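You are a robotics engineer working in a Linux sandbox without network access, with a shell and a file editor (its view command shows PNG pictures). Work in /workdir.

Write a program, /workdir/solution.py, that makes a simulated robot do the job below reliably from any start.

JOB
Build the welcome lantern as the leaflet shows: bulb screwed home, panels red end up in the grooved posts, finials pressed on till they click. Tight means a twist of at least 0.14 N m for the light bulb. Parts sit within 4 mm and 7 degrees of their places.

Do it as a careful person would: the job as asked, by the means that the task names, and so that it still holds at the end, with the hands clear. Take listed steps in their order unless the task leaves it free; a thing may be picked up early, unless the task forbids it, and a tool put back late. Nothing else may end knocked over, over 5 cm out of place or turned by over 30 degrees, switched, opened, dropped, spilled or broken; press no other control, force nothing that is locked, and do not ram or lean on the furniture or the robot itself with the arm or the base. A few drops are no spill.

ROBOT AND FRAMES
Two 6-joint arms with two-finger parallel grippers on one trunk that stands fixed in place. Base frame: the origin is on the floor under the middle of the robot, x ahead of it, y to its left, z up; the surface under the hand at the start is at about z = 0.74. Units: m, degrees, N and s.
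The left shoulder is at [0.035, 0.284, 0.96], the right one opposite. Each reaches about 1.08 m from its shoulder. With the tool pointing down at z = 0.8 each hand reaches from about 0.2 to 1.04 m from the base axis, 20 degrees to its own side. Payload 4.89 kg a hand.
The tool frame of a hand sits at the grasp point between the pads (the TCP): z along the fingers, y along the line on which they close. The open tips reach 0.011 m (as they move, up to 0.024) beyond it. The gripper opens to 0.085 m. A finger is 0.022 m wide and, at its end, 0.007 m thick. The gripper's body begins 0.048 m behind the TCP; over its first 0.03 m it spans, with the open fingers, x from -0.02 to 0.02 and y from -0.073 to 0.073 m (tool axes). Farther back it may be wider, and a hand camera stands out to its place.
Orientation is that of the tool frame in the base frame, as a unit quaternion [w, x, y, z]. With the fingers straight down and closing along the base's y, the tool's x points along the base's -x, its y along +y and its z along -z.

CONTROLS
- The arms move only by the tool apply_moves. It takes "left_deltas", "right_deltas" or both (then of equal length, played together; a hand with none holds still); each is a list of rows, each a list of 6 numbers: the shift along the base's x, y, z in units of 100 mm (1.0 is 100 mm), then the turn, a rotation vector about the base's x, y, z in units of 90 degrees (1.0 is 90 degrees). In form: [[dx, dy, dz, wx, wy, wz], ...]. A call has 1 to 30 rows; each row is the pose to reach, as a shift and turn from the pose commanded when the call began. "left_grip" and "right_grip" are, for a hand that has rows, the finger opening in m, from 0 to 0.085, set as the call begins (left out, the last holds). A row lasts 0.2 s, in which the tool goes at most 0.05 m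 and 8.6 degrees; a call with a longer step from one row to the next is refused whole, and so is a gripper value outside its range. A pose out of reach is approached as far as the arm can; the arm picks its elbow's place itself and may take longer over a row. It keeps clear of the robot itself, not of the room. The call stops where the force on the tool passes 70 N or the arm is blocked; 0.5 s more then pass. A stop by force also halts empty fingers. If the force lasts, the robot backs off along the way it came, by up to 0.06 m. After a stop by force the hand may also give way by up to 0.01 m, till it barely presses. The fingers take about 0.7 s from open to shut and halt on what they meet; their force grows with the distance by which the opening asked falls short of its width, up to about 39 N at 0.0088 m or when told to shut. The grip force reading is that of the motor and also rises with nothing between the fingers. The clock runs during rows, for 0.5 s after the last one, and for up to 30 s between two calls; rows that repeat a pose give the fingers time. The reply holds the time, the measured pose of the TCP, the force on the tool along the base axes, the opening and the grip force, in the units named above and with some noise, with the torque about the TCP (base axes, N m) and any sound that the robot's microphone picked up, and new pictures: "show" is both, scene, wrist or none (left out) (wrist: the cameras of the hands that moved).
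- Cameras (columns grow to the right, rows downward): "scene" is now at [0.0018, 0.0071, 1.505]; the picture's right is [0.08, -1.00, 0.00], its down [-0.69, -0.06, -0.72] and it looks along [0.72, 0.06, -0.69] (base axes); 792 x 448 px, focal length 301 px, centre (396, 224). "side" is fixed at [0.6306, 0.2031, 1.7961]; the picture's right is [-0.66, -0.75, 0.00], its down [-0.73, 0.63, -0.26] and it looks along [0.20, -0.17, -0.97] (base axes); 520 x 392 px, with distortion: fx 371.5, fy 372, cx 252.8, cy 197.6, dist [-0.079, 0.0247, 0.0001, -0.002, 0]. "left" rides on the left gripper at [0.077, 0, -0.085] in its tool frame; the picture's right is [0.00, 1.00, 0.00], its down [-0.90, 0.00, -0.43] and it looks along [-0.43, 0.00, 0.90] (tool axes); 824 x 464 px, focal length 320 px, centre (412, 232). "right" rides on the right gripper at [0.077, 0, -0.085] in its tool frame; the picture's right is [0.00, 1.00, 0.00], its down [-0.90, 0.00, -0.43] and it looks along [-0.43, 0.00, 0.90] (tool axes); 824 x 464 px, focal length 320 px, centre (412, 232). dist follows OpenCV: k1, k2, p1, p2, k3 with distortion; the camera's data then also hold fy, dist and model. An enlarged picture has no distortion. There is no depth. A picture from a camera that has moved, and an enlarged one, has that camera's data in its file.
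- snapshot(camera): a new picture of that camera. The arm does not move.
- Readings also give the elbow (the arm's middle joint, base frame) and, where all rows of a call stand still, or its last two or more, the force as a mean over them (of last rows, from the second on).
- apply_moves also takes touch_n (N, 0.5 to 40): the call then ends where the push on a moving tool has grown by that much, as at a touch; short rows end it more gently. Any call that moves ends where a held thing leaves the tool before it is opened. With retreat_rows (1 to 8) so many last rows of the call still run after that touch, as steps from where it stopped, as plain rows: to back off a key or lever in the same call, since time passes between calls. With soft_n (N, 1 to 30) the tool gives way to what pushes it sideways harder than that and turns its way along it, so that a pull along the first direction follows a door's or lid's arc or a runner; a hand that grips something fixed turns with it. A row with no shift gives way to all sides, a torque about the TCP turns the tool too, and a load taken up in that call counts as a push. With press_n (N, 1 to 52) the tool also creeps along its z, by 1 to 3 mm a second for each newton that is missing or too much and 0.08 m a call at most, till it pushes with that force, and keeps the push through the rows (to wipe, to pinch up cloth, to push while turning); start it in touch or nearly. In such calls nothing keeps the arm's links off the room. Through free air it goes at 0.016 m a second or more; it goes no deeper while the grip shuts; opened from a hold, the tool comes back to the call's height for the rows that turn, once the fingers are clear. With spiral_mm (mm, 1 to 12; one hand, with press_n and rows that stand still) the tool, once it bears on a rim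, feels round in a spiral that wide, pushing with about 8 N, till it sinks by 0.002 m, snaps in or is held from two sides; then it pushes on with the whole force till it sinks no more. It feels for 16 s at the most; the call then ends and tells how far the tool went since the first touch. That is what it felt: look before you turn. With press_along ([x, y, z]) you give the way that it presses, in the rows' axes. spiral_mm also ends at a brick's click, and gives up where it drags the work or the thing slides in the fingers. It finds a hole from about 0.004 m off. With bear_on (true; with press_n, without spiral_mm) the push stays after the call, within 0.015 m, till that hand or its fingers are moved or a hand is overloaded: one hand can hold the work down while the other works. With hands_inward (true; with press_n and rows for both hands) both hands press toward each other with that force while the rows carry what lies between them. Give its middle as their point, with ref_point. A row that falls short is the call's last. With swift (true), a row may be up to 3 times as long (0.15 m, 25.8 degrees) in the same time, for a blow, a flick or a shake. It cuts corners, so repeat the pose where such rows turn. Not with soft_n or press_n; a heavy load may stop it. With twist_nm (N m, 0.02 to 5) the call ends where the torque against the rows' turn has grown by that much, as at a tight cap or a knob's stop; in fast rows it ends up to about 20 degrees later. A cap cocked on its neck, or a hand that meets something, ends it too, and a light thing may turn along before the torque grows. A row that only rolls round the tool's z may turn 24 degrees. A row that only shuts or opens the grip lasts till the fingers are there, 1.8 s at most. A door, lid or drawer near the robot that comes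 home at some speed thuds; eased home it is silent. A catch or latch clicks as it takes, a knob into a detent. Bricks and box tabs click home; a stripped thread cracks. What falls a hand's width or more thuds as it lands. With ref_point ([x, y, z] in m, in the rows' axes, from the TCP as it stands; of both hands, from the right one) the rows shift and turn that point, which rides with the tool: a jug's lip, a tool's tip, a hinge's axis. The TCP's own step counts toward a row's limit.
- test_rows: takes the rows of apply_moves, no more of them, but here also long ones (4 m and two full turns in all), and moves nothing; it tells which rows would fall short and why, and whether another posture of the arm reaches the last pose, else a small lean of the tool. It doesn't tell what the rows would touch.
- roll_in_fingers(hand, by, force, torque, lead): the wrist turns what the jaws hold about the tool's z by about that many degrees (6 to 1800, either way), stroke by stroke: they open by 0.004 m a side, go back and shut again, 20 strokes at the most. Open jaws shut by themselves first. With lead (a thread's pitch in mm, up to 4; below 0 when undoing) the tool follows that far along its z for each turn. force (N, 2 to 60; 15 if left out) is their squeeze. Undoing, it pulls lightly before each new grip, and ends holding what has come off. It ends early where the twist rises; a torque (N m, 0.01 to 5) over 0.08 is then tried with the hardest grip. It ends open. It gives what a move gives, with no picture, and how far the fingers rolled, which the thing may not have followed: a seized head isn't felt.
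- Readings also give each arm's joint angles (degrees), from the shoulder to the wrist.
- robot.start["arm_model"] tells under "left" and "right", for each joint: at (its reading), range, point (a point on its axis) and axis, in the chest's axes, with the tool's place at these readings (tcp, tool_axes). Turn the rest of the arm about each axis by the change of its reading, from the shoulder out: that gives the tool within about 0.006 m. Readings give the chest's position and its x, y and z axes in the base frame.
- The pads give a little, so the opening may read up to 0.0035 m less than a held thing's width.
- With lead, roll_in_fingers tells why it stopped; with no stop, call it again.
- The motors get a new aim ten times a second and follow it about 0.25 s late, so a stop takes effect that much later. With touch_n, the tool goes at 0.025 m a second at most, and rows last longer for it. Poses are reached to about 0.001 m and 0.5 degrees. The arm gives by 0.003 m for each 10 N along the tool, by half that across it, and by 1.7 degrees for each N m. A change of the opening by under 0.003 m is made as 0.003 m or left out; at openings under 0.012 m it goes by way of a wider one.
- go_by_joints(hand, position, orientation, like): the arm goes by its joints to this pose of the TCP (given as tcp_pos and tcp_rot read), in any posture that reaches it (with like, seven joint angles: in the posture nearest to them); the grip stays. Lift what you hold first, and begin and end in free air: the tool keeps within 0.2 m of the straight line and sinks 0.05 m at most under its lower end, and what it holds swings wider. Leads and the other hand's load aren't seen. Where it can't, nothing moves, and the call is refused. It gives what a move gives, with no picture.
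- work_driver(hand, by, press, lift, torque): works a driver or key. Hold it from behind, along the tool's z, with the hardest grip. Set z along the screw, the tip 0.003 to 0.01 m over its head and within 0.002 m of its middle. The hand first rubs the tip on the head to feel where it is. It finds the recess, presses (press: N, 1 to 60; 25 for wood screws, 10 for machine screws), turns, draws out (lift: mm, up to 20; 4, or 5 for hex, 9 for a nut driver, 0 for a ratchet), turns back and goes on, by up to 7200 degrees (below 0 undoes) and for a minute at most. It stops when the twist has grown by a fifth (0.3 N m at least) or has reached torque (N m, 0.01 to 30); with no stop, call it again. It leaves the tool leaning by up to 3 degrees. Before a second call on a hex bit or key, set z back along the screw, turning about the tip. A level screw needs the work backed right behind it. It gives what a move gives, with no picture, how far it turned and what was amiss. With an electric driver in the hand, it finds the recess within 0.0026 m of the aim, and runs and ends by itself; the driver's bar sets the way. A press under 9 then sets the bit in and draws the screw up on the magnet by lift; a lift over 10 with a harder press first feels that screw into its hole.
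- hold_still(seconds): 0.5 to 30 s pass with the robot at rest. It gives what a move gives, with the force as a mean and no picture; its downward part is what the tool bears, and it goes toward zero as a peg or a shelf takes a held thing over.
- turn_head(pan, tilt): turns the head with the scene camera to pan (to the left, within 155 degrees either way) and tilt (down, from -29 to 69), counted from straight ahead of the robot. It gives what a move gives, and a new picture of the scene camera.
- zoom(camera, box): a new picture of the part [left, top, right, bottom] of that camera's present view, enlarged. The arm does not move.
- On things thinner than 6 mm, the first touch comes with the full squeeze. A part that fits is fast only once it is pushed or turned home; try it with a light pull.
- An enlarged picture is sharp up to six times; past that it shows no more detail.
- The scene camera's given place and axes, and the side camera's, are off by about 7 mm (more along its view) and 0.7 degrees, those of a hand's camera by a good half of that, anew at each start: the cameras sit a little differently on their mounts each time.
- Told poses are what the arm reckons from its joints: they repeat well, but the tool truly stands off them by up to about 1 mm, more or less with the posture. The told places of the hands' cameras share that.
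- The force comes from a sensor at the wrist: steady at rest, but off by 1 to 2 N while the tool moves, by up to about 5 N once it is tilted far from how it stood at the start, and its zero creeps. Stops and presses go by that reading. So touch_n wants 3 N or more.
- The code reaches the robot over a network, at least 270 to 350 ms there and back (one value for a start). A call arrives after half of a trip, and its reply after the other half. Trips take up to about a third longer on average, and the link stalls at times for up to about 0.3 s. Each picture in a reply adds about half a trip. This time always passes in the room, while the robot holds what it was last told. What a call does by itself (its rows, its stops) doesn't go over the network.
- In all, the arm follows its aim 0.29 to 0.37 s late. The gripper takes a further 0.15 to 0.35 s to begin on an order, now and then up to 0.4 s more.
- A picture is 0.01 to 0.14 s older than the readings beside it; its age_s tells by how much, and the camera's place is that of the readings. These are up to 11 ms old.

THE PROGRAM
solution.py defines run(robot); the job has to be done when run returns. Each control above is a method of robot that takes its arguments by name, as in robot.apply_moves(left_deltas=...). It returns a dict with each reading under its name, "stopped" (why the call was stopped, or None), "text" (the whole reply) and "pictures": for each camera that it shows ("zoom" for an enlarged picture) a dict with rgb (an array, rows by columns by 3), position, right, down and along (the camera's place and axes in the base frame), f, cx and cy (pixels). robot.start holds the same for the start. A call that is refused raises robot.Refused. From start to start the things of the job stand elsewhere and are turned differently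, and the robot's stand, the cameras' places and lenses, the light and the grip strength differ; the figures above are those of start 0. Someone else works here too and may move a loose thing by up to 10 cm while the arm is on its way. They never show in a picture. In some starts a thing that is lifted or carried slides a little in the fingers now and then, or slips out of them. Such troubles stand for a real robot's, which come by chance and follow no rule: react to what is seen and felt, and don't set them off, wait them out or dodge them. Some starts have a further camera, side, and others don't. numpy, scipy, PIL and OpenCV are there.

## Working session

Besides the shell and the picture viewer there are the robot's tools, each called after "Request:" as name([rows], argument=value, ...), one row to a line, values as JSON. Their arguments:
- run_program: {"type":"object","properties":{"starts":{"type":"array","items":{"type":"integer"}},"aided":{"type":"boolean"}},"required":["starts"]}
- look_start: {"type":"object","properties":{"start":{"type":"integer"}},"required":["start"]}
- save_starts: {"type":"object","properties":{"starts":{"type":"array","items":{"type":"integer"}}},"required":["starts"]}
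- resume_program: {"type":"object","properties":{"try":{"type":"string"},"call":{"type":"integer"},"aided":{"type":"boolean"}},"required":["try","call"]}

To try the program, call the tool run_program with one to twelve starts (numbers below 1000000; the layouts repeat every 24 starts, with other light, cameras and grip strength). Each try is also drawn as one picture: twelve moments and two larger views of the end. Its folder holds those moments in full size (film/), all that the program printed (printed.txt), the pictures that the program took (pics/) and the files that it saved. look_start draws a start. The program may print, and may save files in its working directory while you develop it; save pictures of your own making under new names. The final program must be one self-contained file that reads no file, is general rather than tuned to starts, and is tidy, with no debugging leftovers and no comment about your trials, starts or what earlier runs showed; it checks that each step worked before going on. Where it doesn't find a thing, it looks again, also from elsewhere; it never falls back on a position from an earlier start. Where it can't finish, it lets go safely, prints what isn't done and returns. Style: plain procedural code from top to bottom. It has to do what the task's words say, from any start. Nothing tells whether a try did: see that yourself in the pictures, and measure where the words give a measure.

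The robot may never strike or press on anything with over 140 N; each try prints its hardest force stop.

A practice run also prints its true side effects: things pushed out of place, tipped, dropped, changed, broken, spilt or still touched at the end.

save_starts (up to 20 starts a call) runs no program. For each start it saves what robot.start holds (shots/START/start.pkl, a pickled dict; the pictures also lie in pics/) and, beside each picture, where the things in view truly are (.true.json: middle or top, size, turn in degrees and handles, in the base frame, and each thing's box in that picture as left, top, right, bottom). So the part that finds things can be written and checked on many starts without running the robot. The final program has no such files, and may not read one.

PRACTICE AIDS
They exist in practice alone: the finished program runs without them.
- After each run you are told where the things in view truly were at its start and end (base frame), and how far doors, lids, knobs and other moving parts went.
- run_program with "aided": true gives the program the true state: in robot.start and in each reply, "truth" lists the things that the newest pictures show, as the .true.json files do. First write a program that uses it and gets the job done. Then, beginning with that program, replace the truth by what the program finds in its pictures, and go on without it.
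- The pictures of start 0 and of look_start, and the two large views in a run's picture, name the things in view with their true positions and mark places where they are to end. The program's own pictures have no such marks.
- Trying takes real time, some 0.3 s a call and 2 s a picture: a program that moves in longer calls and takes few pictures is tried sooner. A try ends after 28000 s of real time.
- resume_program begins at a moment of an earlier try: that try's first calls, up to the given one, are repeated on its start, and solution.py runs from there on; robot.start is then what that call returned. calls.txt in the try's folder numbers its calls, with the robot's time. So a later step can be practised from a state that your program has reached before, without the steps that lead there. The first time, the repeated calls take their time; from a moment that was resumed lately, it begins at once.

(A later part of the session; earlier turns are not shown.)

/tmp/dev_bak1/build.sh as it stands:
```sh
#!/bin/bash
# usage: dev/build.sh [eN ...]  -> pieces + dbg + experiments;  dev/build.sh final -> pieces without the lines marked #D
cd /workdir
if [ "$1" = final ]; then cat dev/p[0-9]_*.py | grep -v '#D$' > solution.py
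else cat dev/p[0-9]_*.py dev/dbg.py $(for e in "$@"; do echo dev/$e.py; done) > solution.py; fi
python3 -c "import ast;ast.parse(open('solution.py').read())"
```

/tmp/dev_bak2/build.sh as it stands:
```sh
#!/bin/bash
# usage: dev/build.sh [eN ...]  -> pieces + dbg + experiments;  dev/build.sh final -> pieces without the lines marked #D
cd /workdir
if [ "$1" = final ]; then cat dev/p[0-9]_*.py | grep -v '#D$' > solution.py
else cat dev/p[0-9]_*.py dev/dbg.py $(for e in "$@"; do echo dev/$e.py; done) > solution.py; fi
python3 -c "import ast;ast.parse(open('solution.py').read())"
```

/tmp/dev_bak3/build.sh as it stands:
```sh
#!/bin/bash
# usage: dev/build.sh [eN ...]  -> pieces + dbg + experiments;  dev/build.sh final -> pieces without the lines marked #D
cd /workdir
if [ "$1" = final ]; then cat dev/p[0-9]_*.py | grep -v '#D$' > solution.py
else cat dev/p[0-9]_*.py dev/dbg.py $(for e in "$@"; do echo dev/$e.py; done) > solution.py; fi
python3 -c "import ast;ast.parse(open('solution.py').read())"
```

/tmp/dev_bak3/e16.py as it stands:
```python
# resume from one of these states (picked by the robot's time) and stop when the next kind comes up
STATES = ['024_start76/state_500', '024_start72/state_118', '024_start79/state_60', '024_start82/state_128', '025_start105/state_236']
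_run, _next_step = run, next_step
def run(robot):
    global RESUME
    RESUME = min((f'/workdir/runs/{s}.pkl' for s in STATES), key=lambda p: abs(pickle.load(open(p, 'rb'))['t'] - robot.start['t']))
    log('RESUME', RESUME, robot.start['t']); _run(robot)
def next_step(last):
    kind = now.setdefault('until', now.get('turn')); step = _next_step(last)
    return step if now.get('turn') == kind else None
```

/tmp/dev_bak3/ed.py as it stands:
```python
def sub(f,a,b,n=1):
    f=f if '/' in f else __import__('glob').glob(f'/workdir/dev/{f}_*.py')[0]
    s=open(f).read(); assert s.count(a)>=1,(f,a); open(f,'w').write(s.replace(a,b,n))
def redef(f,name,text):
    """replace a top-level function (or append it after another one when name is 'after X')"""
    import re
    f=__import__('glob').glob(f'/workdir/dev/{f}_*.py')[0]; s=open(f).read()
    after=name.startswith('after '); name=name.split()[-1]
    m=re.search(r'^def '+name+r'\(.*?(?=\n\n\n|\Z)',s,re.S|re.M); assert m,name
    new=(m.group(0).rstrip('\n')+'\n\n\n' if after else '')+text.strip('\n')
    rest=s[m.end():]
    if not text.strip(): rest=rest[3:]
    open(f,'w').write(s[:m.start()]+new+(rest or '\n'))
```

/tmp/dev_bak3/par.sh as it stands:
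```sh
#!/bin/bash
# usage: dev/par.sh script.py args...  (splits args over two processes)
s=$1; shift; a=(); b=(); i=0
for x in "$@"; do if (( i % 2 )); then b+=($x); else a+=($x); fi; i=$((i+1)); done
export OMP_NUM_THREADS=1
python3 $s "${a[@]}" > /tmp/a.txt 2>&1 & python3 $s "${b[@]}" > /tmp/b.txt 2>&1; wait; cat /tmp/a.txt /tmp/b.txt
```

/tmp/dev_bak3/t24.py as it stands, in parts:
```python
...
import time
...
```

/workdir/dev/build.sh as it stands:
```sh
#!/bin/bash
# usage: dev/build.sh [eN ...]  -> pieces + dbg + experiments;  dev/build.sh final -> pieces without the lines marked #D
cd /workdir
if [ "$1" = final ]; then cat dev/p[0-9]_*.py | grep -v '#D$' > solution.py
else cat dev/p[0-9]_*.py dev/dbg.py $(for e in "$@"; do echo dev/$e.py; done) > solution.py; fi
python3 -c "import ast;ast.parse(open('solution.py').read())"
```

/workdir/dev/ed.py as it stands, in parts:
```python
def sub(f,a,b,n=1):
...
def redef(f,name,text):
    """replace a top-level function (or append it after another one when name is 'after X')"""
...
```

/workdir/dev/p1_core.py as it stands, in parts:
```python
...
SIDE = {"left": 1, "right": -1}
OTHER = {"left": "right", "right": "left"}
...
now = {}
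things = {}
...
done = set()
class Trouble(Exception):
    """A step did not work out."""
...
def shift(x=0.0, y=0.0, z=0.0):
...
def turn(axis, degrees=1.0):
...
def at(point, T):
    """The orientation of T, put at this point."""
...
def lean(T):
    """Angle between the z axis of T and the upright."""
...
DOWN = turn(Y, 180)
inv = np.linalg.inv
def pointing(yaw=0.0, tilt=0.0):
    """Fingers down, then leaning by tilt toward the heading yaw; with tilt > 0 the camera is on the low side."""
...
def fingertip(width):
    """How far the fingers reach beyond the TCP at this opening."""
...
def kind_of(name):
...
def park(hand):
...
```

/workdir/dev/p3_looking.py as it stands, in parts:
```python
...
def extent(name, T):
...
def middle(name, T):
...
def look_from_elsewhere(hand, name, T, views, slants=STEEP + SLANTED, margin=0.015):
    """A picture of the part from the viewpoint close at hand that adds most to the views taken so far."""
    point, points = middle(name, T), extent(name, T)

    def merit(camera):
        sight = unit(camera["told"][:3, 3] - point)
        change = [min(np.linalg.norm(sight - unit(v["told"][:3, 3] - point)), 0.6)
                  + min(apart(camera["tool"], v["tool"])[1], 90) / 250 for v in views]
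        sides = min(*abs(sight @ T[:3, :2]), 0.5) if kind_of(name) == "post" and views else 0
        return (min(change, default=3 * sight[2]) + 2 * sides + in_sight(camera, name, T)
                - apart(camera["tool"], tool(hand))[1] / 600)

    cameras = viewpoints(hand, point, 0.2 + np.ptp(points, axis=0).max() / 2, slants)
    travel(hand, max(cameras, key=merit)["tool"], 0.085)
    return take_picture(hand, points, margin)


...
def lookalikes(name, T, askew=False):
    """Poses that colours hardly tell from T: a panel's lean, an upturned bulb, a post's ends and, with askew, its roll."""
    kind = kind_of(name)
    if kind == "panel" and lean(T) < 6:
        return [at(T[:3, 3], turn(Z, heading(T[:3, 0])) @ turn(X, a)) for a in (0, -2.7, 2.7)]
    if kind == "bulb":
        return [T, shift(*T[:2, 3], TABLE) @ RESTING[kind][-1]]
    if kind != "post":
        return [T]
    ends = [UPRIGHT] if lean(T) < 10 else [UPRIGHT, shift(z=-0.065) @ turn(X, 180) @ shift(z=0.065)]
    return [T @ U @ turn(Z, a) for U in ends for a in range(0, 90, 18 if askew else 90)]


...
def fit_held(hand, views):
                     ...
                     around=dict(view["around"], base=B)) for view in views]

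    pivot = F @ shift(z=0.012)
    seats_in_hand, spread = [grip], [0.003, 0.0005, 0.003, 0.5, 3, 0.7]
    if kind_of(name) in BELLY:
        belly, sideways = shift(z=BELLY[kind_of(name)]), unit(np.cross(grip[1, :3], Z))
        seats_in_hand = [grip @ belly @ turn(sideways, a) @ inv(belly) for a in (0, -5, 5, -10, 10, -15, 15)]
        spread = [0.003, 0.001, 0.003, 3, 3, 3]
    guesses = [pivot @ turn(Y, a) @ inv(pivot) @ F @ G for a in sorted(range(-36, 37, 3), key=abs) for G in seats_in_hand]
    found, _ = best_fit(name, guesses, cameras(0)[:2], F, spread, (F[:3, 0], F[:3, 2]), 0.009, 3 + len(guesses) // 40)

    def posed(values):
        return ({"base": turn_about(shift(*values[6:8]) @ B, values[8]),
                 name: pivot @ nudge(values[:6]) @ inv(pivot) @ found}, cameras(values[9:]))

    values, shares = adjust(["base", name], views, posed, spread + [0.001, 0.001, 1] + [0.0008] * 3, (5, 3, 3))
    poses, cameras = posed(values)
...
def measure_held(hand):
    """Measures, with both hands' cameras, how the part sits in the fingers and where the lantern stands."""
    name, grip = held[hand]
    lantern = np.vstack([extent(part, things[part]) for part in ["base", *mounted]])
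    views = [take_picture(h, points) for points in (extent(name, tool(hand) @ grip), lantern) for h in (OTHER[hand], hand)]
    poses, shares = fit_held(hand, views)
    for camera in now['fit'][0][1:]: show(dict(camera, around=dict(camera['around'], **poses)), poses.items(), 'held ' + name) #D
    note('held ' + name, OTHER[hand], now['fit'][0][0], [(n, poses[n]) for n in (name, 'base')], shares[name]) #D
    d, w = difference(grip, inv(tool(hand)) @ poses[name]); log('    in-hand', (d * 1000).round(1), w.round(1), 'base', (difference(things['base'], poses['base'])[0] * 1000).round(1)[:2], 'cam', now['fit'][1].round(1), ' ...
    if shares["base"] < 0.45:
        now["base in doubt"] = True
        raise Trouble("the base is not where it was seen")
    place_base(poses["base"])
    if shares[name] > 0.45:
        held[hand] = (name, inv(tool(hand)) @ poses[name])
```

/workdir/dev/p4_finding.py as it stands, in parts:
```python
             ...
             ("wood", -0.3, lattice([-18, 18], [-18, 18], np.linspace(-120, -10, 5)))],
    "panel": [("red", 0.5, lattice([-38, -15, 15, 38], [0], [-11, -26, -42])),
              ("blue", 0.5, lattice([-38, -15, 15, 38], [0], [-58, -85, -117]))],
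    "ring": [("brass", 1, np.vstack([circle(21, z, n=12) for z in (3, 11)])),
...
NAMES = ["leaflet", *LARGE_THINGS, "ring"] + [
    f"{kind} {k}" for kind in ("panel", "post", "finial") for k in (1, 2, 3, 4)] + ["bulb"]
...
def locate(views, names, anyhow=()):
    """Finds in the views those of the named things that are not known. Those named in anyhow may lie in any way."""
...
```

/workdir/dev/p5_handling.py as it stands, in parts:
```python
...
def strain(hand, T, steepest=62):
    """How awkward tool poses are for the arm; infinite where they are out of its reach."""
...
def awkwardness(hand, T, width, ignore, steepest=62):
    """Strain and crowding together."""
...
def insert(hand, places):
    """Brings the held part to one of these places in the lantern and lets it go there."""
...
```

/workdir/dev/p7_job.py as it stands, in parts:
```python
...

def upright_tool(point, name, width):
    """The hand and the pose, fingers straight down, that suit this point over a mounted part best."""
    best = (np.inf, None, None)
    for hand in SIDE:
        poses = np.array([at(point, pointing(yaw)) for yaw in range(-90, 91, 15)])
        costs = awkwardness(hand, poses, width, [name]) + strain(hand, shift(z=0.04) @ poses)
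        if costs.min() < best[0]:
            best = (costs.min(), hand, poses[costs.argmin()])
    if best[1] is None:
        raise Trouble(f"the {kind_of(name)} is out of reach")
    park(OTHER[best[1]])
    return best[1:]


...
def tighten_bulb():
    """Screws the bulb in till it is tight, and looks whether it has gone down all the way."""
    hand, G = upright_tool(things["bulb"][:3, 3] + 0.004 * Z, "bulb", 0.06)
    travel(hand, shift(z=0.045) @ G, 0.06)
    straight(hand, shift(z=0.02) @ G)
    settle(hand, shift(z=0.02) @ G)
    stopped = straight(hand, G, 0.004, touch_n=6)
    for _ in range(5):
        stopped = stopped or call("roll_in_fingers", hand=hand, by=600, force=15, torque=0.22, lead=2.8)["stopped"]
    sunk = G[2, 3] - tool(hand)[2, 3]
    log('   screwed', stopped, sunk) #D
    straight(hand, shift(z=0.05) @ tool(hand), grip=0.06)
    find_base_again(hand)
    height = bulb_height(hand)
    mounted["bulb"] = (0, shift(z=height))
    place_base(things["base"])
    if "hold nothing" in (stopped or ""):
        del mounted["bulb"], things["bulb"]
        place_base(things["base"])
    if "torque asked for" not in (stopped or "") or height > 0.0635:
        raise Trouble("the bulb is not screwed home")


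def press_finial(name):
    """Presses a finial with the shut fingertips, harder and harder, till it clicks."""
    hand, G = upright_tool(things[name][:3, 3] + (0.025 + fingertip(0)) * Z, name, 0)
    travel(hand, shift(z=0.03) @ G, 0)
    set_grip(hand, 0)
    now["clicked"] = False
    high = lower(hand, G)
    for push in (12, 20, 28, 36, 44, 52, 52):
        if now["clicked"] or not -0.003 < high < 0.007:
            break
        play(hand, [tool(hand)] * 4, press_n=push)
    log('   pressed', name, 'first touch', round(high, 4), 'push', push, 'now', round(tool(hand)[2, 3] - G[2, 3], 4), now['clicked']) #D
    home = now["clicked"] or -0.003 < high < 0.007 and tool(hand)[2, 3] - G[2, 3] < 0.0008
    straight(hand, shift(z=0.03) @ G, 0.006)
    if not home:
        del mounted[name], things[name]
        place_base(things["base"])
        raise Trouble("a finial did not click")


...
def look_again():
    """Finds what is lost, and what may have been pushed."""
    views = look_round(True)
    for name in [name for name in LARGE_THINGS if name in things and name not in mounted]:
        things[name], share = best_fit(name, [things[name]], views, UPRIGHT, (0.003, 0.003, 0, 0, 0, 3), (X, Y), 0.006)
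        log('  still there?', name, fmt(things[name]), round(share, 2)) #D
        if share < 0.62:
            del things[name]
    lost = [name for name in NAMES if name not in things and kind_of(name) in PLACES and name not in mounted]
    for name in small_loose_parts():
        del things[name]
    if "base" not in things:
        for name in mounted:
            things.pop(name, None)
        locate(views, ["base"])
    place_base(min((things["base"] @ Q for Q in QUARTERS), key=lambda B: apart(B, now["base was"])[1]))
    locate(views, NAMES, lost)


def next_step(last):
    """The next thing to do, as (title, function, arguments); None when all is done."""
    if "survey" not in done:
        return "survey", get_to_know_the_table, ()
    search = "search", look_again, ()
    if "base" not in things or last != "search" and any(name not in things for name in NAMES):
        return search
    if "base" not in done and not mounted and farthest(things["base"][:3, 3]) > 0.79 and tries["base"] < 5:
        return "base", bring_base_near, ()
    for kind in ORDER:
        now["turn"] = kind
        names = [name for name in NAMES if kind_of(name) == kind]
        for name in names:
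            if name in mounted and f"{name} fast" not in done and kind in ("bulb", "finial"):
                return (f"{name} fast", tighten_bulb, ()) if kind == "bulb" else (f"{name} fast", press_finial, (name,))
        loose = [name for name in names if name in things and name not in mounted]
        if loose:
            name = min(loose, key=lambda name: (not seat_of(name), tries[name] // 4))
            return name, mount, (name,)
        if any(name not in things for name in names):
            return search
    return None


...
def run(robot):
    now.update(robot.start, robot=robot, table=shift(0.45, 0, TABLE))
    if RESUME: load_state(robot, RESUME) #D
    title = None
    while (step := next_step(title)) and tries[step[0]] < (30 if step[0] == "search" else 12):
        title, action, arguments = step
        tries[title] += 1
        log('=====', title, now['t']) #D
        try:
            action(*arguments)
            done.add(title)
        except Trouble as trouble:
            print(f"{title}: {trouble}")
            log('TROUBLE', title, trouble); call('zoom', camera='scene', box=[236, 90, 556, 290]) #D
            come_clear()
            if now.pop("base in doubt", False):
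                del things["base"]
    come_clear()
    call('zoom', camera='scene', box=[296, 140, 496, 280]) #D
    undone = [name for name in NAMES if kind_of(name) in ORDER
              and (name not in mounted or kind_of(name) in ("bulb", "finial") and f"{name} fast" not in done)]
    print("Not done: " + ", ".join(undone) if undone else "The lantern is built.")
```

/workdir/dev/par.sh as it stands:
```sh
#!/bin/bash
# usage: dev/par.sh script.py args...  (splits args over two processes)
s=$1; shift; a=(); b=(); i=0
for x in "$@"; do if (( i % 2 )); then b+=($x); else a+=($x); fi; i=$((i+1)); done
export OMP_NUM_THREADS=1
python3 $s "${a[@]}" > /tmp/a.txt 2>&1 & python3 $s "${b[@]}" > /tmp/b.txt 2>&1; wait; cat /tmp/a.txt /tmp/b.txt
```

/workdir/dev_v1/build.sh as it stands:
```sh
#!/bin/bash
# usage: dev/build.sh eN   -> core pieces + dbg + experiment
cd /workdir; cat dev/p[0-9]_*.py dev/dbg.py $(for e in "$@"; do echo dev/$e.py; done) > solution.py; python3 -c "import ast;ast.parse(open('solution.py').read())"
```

```bash
cd /workdir && python3 - <<'E'
import sys; sys.path.insert(0,'dev')
from ed import *
sub('p4','[-11, -26, -42]','[-12, -32, -44]')
sub('p4','[-58, -85, -117]','[-56, -80, -102]')
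sub('p3','for a in (0, -2.7, 2.7)]','for a in (0, -2.7, 2.7, -5.4, 5.4)]')
sub('p3','if kind == "panel" and lean(T) < 6:','if kind == "panel" and lean(T) < 9:')
sub('p3','''        sides = min(*abs(sight @ T[:3, :2]), 0.5) if kind_of(name) == "post" and views else 0
''','''        sides = min(*abs(sight @ T[:3, faces]), 0.5) if faces and views else 0
''')
sub('p3','''    point, points = middle(name, T), extent(name, T)

    def merit''','''    point, points = middle(name, T), extent(name, T)
    faces = {"post": [0, 1], "panel": [1]}.get(kind_of(name))

    def merit''')
sub('p3','''    guesses = [pivot @ turn(Y, a) @ inv(pivot) @ F @ G for a in''','''    if kind_of(name) in ("post", "panel"):
        seats_in_hand = [inv(F) @ shift(z=-slid) @ F @ grip for slid in (0, 0.015, 0.03)]
    guesses = [pivot @ turn(Y, a) @ inv(pivot) @ F @ G for a in''')
redef('p7','upright_tool','''
def tool_over(point, name, width, beyond=0.0, tilts=(0,)):
    """The hand and the pose, as upright as may be, that put a point so far beyond the TCP at this place on a part."""
    best = (np.inf, None, None)
    poses = np.array([at(point, pointing(yaw, tilt)) for yaw in range(-90, 91, 15) for tilt in tilts]) @ shift(z=-beyond)
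    for hand in SIDE:
        costs = awkwardness(hand, poses, width, [name]) + strain(hand, shift(z=0.04) @ poses) + lean(poses @ DOWN) / 3
        if costs.min() < best[0]:
            best = (costs.min(), hand, poses[costs.argmin()])
    if best[1] is None:
        raise Trouble(f"the {kind_of(name)} is out of reach")
    park(OTHER[best[1]])
    return best[1:]
''')
sub('p7','upright_tool(things["bulb"][:3, 3] + 0.004 * Z, "bulb", 0.06)','tool_over(things["bulb"][:3, 3], "bulb", 0.06, 0.004)')
sub('p7','upright_tool(things[name][:3, 3] + (0.025 + fingertip(0)) * Z, name, 0)','tool_over(things[name][:3, 3] + 0.025 * Z, name, 0, fingertip(0), (0, 7, 14, 21))')
sub('p7','def tool_over(point, name, width, beyond=0.0,','def tool_over(point, name, width, beyond,')
sub('p7','press_n=push)','press_n=push, press_along=[0, 0, -1])')
sub('p7','''            things.pop(name, None)
        locate(views, ["base"])
''','''            things.pop(name, None)
        locate(views, ["base"])
        done.discard("base")
''')
sub('p7','''    if "base" not in things or last != "search" and any(name not in things for name in NAMES):
''','''    if "base" not in things or last == "trouble" or last != "search" and any(name not in things for name in NAMES):
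''')
sub('p7','tries["base"] < 5','tries["base"] < 8')
sub('p7','''            if now.pop("base in doubt", False):
                del things["base"]
''','''            title = "trouble"
''')
sub('p3','''        now["base in doubt"] = True
''','')
E
grep -n "base in doubt" dev/*.py; (time dev/par.sh dev/t17.py 024_start{72,73,74,75,76,77,78,80,81,83} 025_start{99,100,103} 031_start{124,126,130,131}) 2>&1 | grep -v "cand\|truth" | cut -c1-170 > /tmp/t17_after.txt; grep panel /tmp/t17_before.txt | sort -k2,3; echo; grep panel /tmp/t17_after.txt | sort -k2,3; cat dev/t9.py
```

```text
ok  024_start76 4   found panel 2 (0.830 -0.101 0.772) yaw 13 lean 76>103 score 1.69 err [ 0 -1 -1] yaw 13 tilt 76 9s
ok  024_start76 8   found panel 4 (0.979 -0.156 0.742) yaw 163 lean 100>73 score 1.66 err [ 2 -1 -2] yaw -17 tilt 101 7s
ok  024_start77 2   found panel 4 (0.939 0.091 0.742) yaw 114 lean 90>24 score 1.80 err [ 0 -1  0] yaw -66 tilt 90 9s
ok  025_start103 1   found panel 4 (0.730 -0.201 0.755) yaw -28 lean 92>-118 score 1.50 err [ 1 -1  0] yaw 153 tilt 93 7s
ok  025_start99 1   found panel 4 (0.920 -0.243 0.766) yaw -168 lean 90>102 score 1.77 err [0 0 0] yaw 12 tilt 90 6s
BAD 031_start131 2   found panel 2 (0.869 -0.153 0.860) yaw -4 lean 4>-94 score 1.41 err [ -1   3 -13] yaw -4 tilt 5 6s
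BAD 031_start131 6   found panel 4 (0.655 -0.029 0.898) yaw -62 lean 0>0 score 0.72 err [-29 -78   0] yaw 28 tilt 0 6s

ok  024_start76 4   found panel 2 (0.830 -0.101 0.772) yaw 13 lean 76>103 score 1.69 err [ 0 -1 -1] yaw 13 tilt 76 8s
ok  024_start76 8   found panel 4 (0.979 -0.156 0.742) yaw -17 lean 100>73 score 1.65 err [ 2 -1 -2] yaw -17 tilt 101 7s
ok  024_start77 2   found panel 4 (0.939 0.091 0.742) yaw 114 lean 90>24 score 1.80 err [ 0 -1  0] yaw -66 tilt 90 9s
ok  025_start103 1   found panel 4 (0.728 -0.200 0.756) yaw -27 lean 90>-117 score 1.59 err [-1  0 -1] yaw 153 tilt 93 9s
ok  025_start99 1   found panel 4 (0.920 -0.243 0.766) yaw -168 lean 90>102 score 1.77 err [0 0 0] yaw 12 tilt 90 6s
ok  031_start131 2   found panel 2 (0.870 -0.156 0.872) yaw -4 lean 6>-91 score 1.46 err [ 0  2 -1] yaw -4 tilt 5 7s
BAD 031_start131 6   found panel 4 (0.655 -0.029 0.898) yaw -62 lean 0>0 score 0.72 err [-29 -78   0] yaw 28 tilt 0 6s
exec(open('/workdir/dev/off.py').read())
import re
def replay_held(run, k):
    """views k-3..k were saved by measure_held (k = watcher's close view)"""
    vs=[loadview(glob.glob(f'runs/{run}/v{j:03d}_*.pkl')[0]) for j in (k,k-3,k-2,k-1)]
    hand,(name,grip)=list(vs[0]['held'].items())[0]
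    held.clear(); held[hand]=(name,grip); settool(hand,vs[1]['tool'],WIDTH[kind_of(name)]); settool(OTHER[hand],vs[0]['tool'])
    B=vs[0]['around']['base']; mounted.clear(); things.clear()
    kind=kind_of(name)
    for kk in ORDER[:ORDER.index(kind)]:
        for slot,poses in enumerate(PLACES[kk]): mounted[kk+(' %d'%(slot+5) if len(PLACES[kk])>1 else '')]=(slot,poses[0])
    place_base(B)
    return hand,name,vs
if __name__=='__main__':
  ims=[]
  for run,k in [a.split(':') for a in sys.argv[1:]]:
    hand,name,vs=replay_held(run,int(k))
    for v in vs:
        v['pose']=v['pose'].copy()
    poses,shares=fit_held(hand,vs)
    now['truth']=vs[0]['truth']
    print(run,k,name,fmt(poses[name]),{a:round(b,2) for a,b in shares.items()},nearest_truth(name,poses[name]),np.round(now['fit'][1],1),np.round(now['fit'][2:],2))
    for c in now['fit'][0][:2]:
        items=[(name,poses[name])]+([('pin',now['pin'])] if 'finial' in name else [])
        ims.append(overlay(dict(c,around={name:poses[name],**({'frame':poses['base']@mounted['frame'][1]} if 'finial' in name else {})}),items))
  montage(ims,'pics/m.png',4,0.55)
```

```bash
cd /workdir && python3 dev/t9.py 031_start131:143 031_start131:147 031_start131:151 031_start131:196 | cut -c1-200; time K='post|panel' dev/par.sh dev/t24.py 031_start{120,121,122,123,124,125,126,127}
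```

```text
031_start131 143 panel 4 (0.661 -0.025 1.032) yaw -62 lean 1>9 {'base': np.float64(0.67), 'panel 4': np.float64(0.82)} err [1 0 0] yaw -62 tilt 1 [ 0.2 -0.1 -0.1] [0.68 0.63]
031_start131 147 panel 4 (0.662 -0.026 1.028) yaw -62 lean 1>49 {'base': np.float64(0.62), 'panel 4': np.float64(0.82)} err [0 0 0] yaw -62 tilt 1 [ 0.4  0.  -0.2] [0.69 0.57]
031_start131 151 panel 4 (0.661 -0.024 1.028) yaw -63 lean 2>114 {'base': np.float64(0.61), 'panel 4': np.float64(0.54)} err [5 0 0] yaw -64 tilt 4 [-0.2  0.2  0.1] [0.57 0.62]
031_start131 196 panel 2 (0.756 0.031 1.058) yaw 119 lean 1>-73 {'base': np.float64(0.67), 'panel 2': np.float64(0.78)} err [1 0 2] yaw -62 tilt 1 [-0.  -0.  -0.1] [0.68 0.67]
031_start120 p42:0.83/+0 p51:0.82/+1 p60:0.78/+0 p69:0.82/+1 p78:0.82/+0 p87:0.87/+1 p96:0.84/+0 p105:0.82/+0 1.7s each
031_start122 p40:0.80/-0 p49:0.82/+1 p58:0.77/+1 p67:0.80/+1 p76:0.87/+0 p85:0.90/+0 p89:0.89/+0 p98:0.84/+0 p107:0.85/+0 1.7s each
031_start124 p81:0.83/-1 p90:0.82/+1 p99:0.82/+1 p108:0.77/-0 p112:0.78/+0 p121:0.79/+0 p130:0.75/+0 p139:0.78/+0 p148:0.77/+0 p157:0.77/+0 1.6s each
031_start126 p65:0.85/+1 p74:0.84/-0 p83:0.87/+0 p87:0.87/+0 p91:0.89/+0 p99:0.83/-0 p108:0.79/+1 p117:0.85/+0 p126:0.85/+0 p135:0.82/-0 p139:0.86/-0 1.7s each
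031_start121 p52:0.77/+0 p61:0.81/+0 p70:0.78/+0 p79:0.80/+0! p88:0.79/-1 p97:0.78/+0 p106:0.80/+0 p115:0.78/+0! 1.7s each
031_start123 p45:0.74/+0 p54:0.79/+0 p63:0.79/+0 p72:0.80/+0 p81:0.80/+0 p90:0.78/+0 p99:0.80/+0 p108:0.73/+0 1.7s each
031_start125 p40:0.86/-0 p49:0.85/-0 p58:0.80/+0 p67:0.80/+1 p76:0.84/-0 p85:0.84/+0 p94:0.85/-0 p103:0.85/+0 1.7s each
031_start127 p40:0.81/-0 p49:0.78/+0 p58:0.86/-0 p67:0.85/+1 p76:0.86/+0 p85:0.84/+0 p94:0.82/-0 p98:0.81/+0 p107:0.83/+0 1.7s each
real	1m4.219s
user	1m58.670s
sys	0m0.962s
```

```bash
cd /workdir && grep -h "pressed" runs/0{25,31}_*/log.txt | awk '{print $NF, $8}' | sort | uniq -c; grep "pressed" runs/0{25,31}_*/log.txt | grep False; grep -h "screwed" runs/0{25,31}_*/log.txt | awk '{printf "%.4f ", $NF}'; echo; grep -h "   bulb height" runs/0{25,31}_*/log.txt | awk '{printf "%.4f ", $NF}'; echo; grep -h "lowered" runs/031_*/log.txt | awk '{k=$2; for(i=1;i<=NF;i++) if($i=="left") v=$(i+1); n[k]++; if (v>(k=="finial"?0.006:0.003)) f[k]++} END{for(k in n) print k, n[k], f[k]+0}'; grep "lowered" runs/031_*/log.txt | awk '{for(i=1;i<=NF;i++) if($i=="left") v=$(i+1); if (v>0.003) print}' | cut -c1-150
```

```text
      9 True 20
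     34 True 28
     39 True 36
      1 True 44
0.0056 0.0069 0.0067 0.0058 0.0049 0.0064 0.0072 0.0062 0.0060 0.0067 0.0059 0.0063 0.0050 0.0075 0.0056 0.0035 0.0084 0.0073 0.0071 0.0056 0.0072 0.0045 0.0053 
0.0601 0.0606 0.0602 0.0600 0.0600 0.0602 0.0607 0.0605 0.0603 0.0604 0.0601 0.0601 0.0601 0.0602 0.0602 0.0605 0.0603 0.0603 0.0600 0.0602 0.0603 0.0600 0.0598 
finial 45 1
panel 53 6
bulb 12 0
ring 12 0
frame 11 0
post 51 2
runs/031_start124/log.txt:   lowered post 1 left 0.0129 [ 0.  -0.7 -1.4] side [-0.1 -0.2 12.9]
runs/031_start126/log.txt:   lowered panel 4 left 0.005 [-1.1  0.7 -0.7] side [-0.  0.  5.]
runs/031_start127/log.txt:   lowered panel 3 left 0.1304 [-0.3  0.7  0.8] side [-5.000e-01 -1.000e-01  1.304e+02]
runs/031_start127/log.txt:   lowered finial 3 left 0.0092 [-0.3  1.1  1.5] side [0.6 0.6 9.2]
runs/031_start128/log.txt:   lowered panel 3 left 0.1309 [-0.4 -1.3  1.8] side [ -0.2   0.3 130.9]
runs/031_start129/log.txt:   lowered panel 4 left 0.1313 [-0.7 -0.9  2.1] side [-1.000e-01 -7.000e-01  1.313e+02]
runs/031_start130/log.txt:   lowered panel 1 left 0.13 [-0.6  0.5  0.3] side [ -0.3  -0.2 130. ]
runs/031_start131/log.txt:   lowered post 2 left 0.0163 [1.  0.2 1.7] side [-0.6 -0.5 16.3]
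runs/031_start131/log.txt:   lowered panel 4 left 0.1573 [-0.1 -0.3  1.1] side [ -0.7   0.  157.3]
```

```bash
cd /workdir
grep -n "def tool_over" -A14 dev/p7_job.py; grep -n "finial 4 fast" -A2 runs/031_start128/log.txt | head -4; ls runs | tail -3
```

```text
9:def tool_over(point, name, width, beyond, tilts=(0,)):
10-    """The hand and the pose, as upright as may be, that put a point so far beyond the TCP at this place on a part."""
11-    best = (np.inf, None, None)
12-    poses = np.array([at(point, pointing(yaw, tilt)) for yaw in range(-90, 91, 15) for tilt in tilts]) @ shift(z=-beyond)
13-    for hand in SIDE:
14-        costs = awkwardness(hand, poses, width, [name]) + strain(hand, shift(z=0.04) @ poses) + lean(poses @ DOWN) / 3
15-        if costs.min() < best[0]:
16-            best = (costs.min(), hand, poses[costs.argmin()])
17-    if best[1] is None:
18-        raise Trouble(f"the {kind_of(name)} is out of reach")
19-    park(OTHER[best[1]])
20-    return best[1:]
21-
22-
23-def find_base_again(hand):
321:===== finial 4 fast 1759.3
322:TROUBLE finial 4 fast the finial is out of reach
323-STATE 705 1777.1
324:===== finial 4 fast 1777.1
031_start129
031_start130
031_start131
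```

```bash
cd /workdir && sed -i "s#^STATES = .*#STATES = ['031_start128/state_705']#" dev/e16.py && dev/build.sh e16 && tail -12 solution.py | cut -c1-160
```

```text
def true_pose(kind):
    return [(np.round(t['centre'], 4).tolist(), t['yaw'], t['tilt']) for t in now.get('truth', []) if t['name'].endswith(kind)]
# resume from one of these states (picked by the robot's time) and stop when the next kind comes up
STATES = ['031_start128/state_705']
_run, _next_step = run, next_step
def run(robot):
    global RESUME
    RESUME = min((f'/workdir/runs/{s}.pkl' for s in STATES), key=lambda p: abs(pickle.load(open(p, 'rb'))['t'] - robot.start['t']))
    log('RESUME', RESUME, robot.start['t']); _run(robot)
def next_step(last):
    kind = now.setdefault('until', now.get('turn')); step = _next_step(last)
    return step if now.get('turn') == kind else None
```

Request:
resume_program(try="031_start128", call=705, aided=true)

```text
start 128: the program ran to its end; ended at 1807 s after 10 calls; force stops 1, the hardest at 80 N; side effects: none; picture: runs/032_start128/film.png
truly, at the start (base frame, m): lantern base middle [0.874, 0.068, 0.768], turned -100.0 degrees; brass ring middle [0.845, -0.127, 0.747], turned -66.0 degrees; grooved post middle [0.907, 0.423, 0.828], turned -85.0 degrees; silk panel middle [0.888, -0.232, 0.809], turned 17.0 degrees; grooved post middle [0.912, 0.373, 0.828], turned 5.0 degrees; silk panel middle [0.902, -0.28, 0.809], turned 17.0 degrees; grooved post middle [0.916, 0.323, 0.828], turned -85.0 degrees; silk panel middle [0.917, -0.328, 0.809], turned 17.0 degrees; grooved post middle [0.921, 0.273, 0.828], turned 95.0 degrees; silk panel middle [0.93, -0.37, 0.809], turned 17.0 degrees; top frame middle [0.692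, 0.278, 0.758], turned -117.0 degrees; light bulb middle [0.679, 0.105, 0.756], turned 20.0 degrees; brass finial middle [0.766, -0.159, 0.749], turned -25.0 degrees; brass finial middle [0.646, -0.041, 0.749], turned 47.0 degrees; brass finial middle [0.778, -0.253, 0.749], turned -11.0 degrees; brass finial middle [0.788, -0.406, 0.749], turned -74.0 degrees
truly, at the end (base frame, m): lantern base middle [0.78, -0.005, 0.768], turned -107.0 degrees; brass ring middle [0.78, -0.005, 0.777], turned -93.0 degrees; grooved post middle [0.711, -0.042, 0.836], turned -17.0 degrees; silk panel middle [0.764, -0.058, 0.834], turned -17.0 degrees; grooved post middle [0.743, 0.063, 0.836], turned -107.0 degrees; silk panel middle [0.795, 0.047, 0.834], turned -17.0 degrees; grooved post middle [0.848, 0.031, 0.836], turned 164.0 degrees; silk panel middle [0.726, 0.011, 0.834], turned 73.0 degrees; grooved post middle [0.816, -0.073, 0.836], turned 73.0 degrees; silk panel middle [0.833, -0.021, 0.834], turned 73.0 degrees; top frame middle [0.779, -0.004, 0.904], turned -107.0 degrees; light bulb middle [0.78, -0.005, 0.815], turned -179.0 degrees; brass finial middle [0.711, -0.042, 0.921], turned -153.0 degrees; brass finial middle [0.848, 0.031, 0.921], turned -64.0 degrees; brass finial middle [0.816, -0.073, 0.921], turned -167.0 degrees; brass finial middle [0.743, 0.063, 0.921], turned -152.0 degrees
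The lantern is built.
```

```bash
cd /workdir && cut -c1-160 runs/032_start128/log.txt; dev/build.sh
```

```text
RESUME /workdir/runs/031_start128/state_705.pkl 1777.1
===== finial 4 fast 1777.1
      > apply_moves 1793.1 None ['heard: snap']
   pressed finial 4 first touch 0.0012 push 28 now -0.0005 True
STATE 9 1806.3
```

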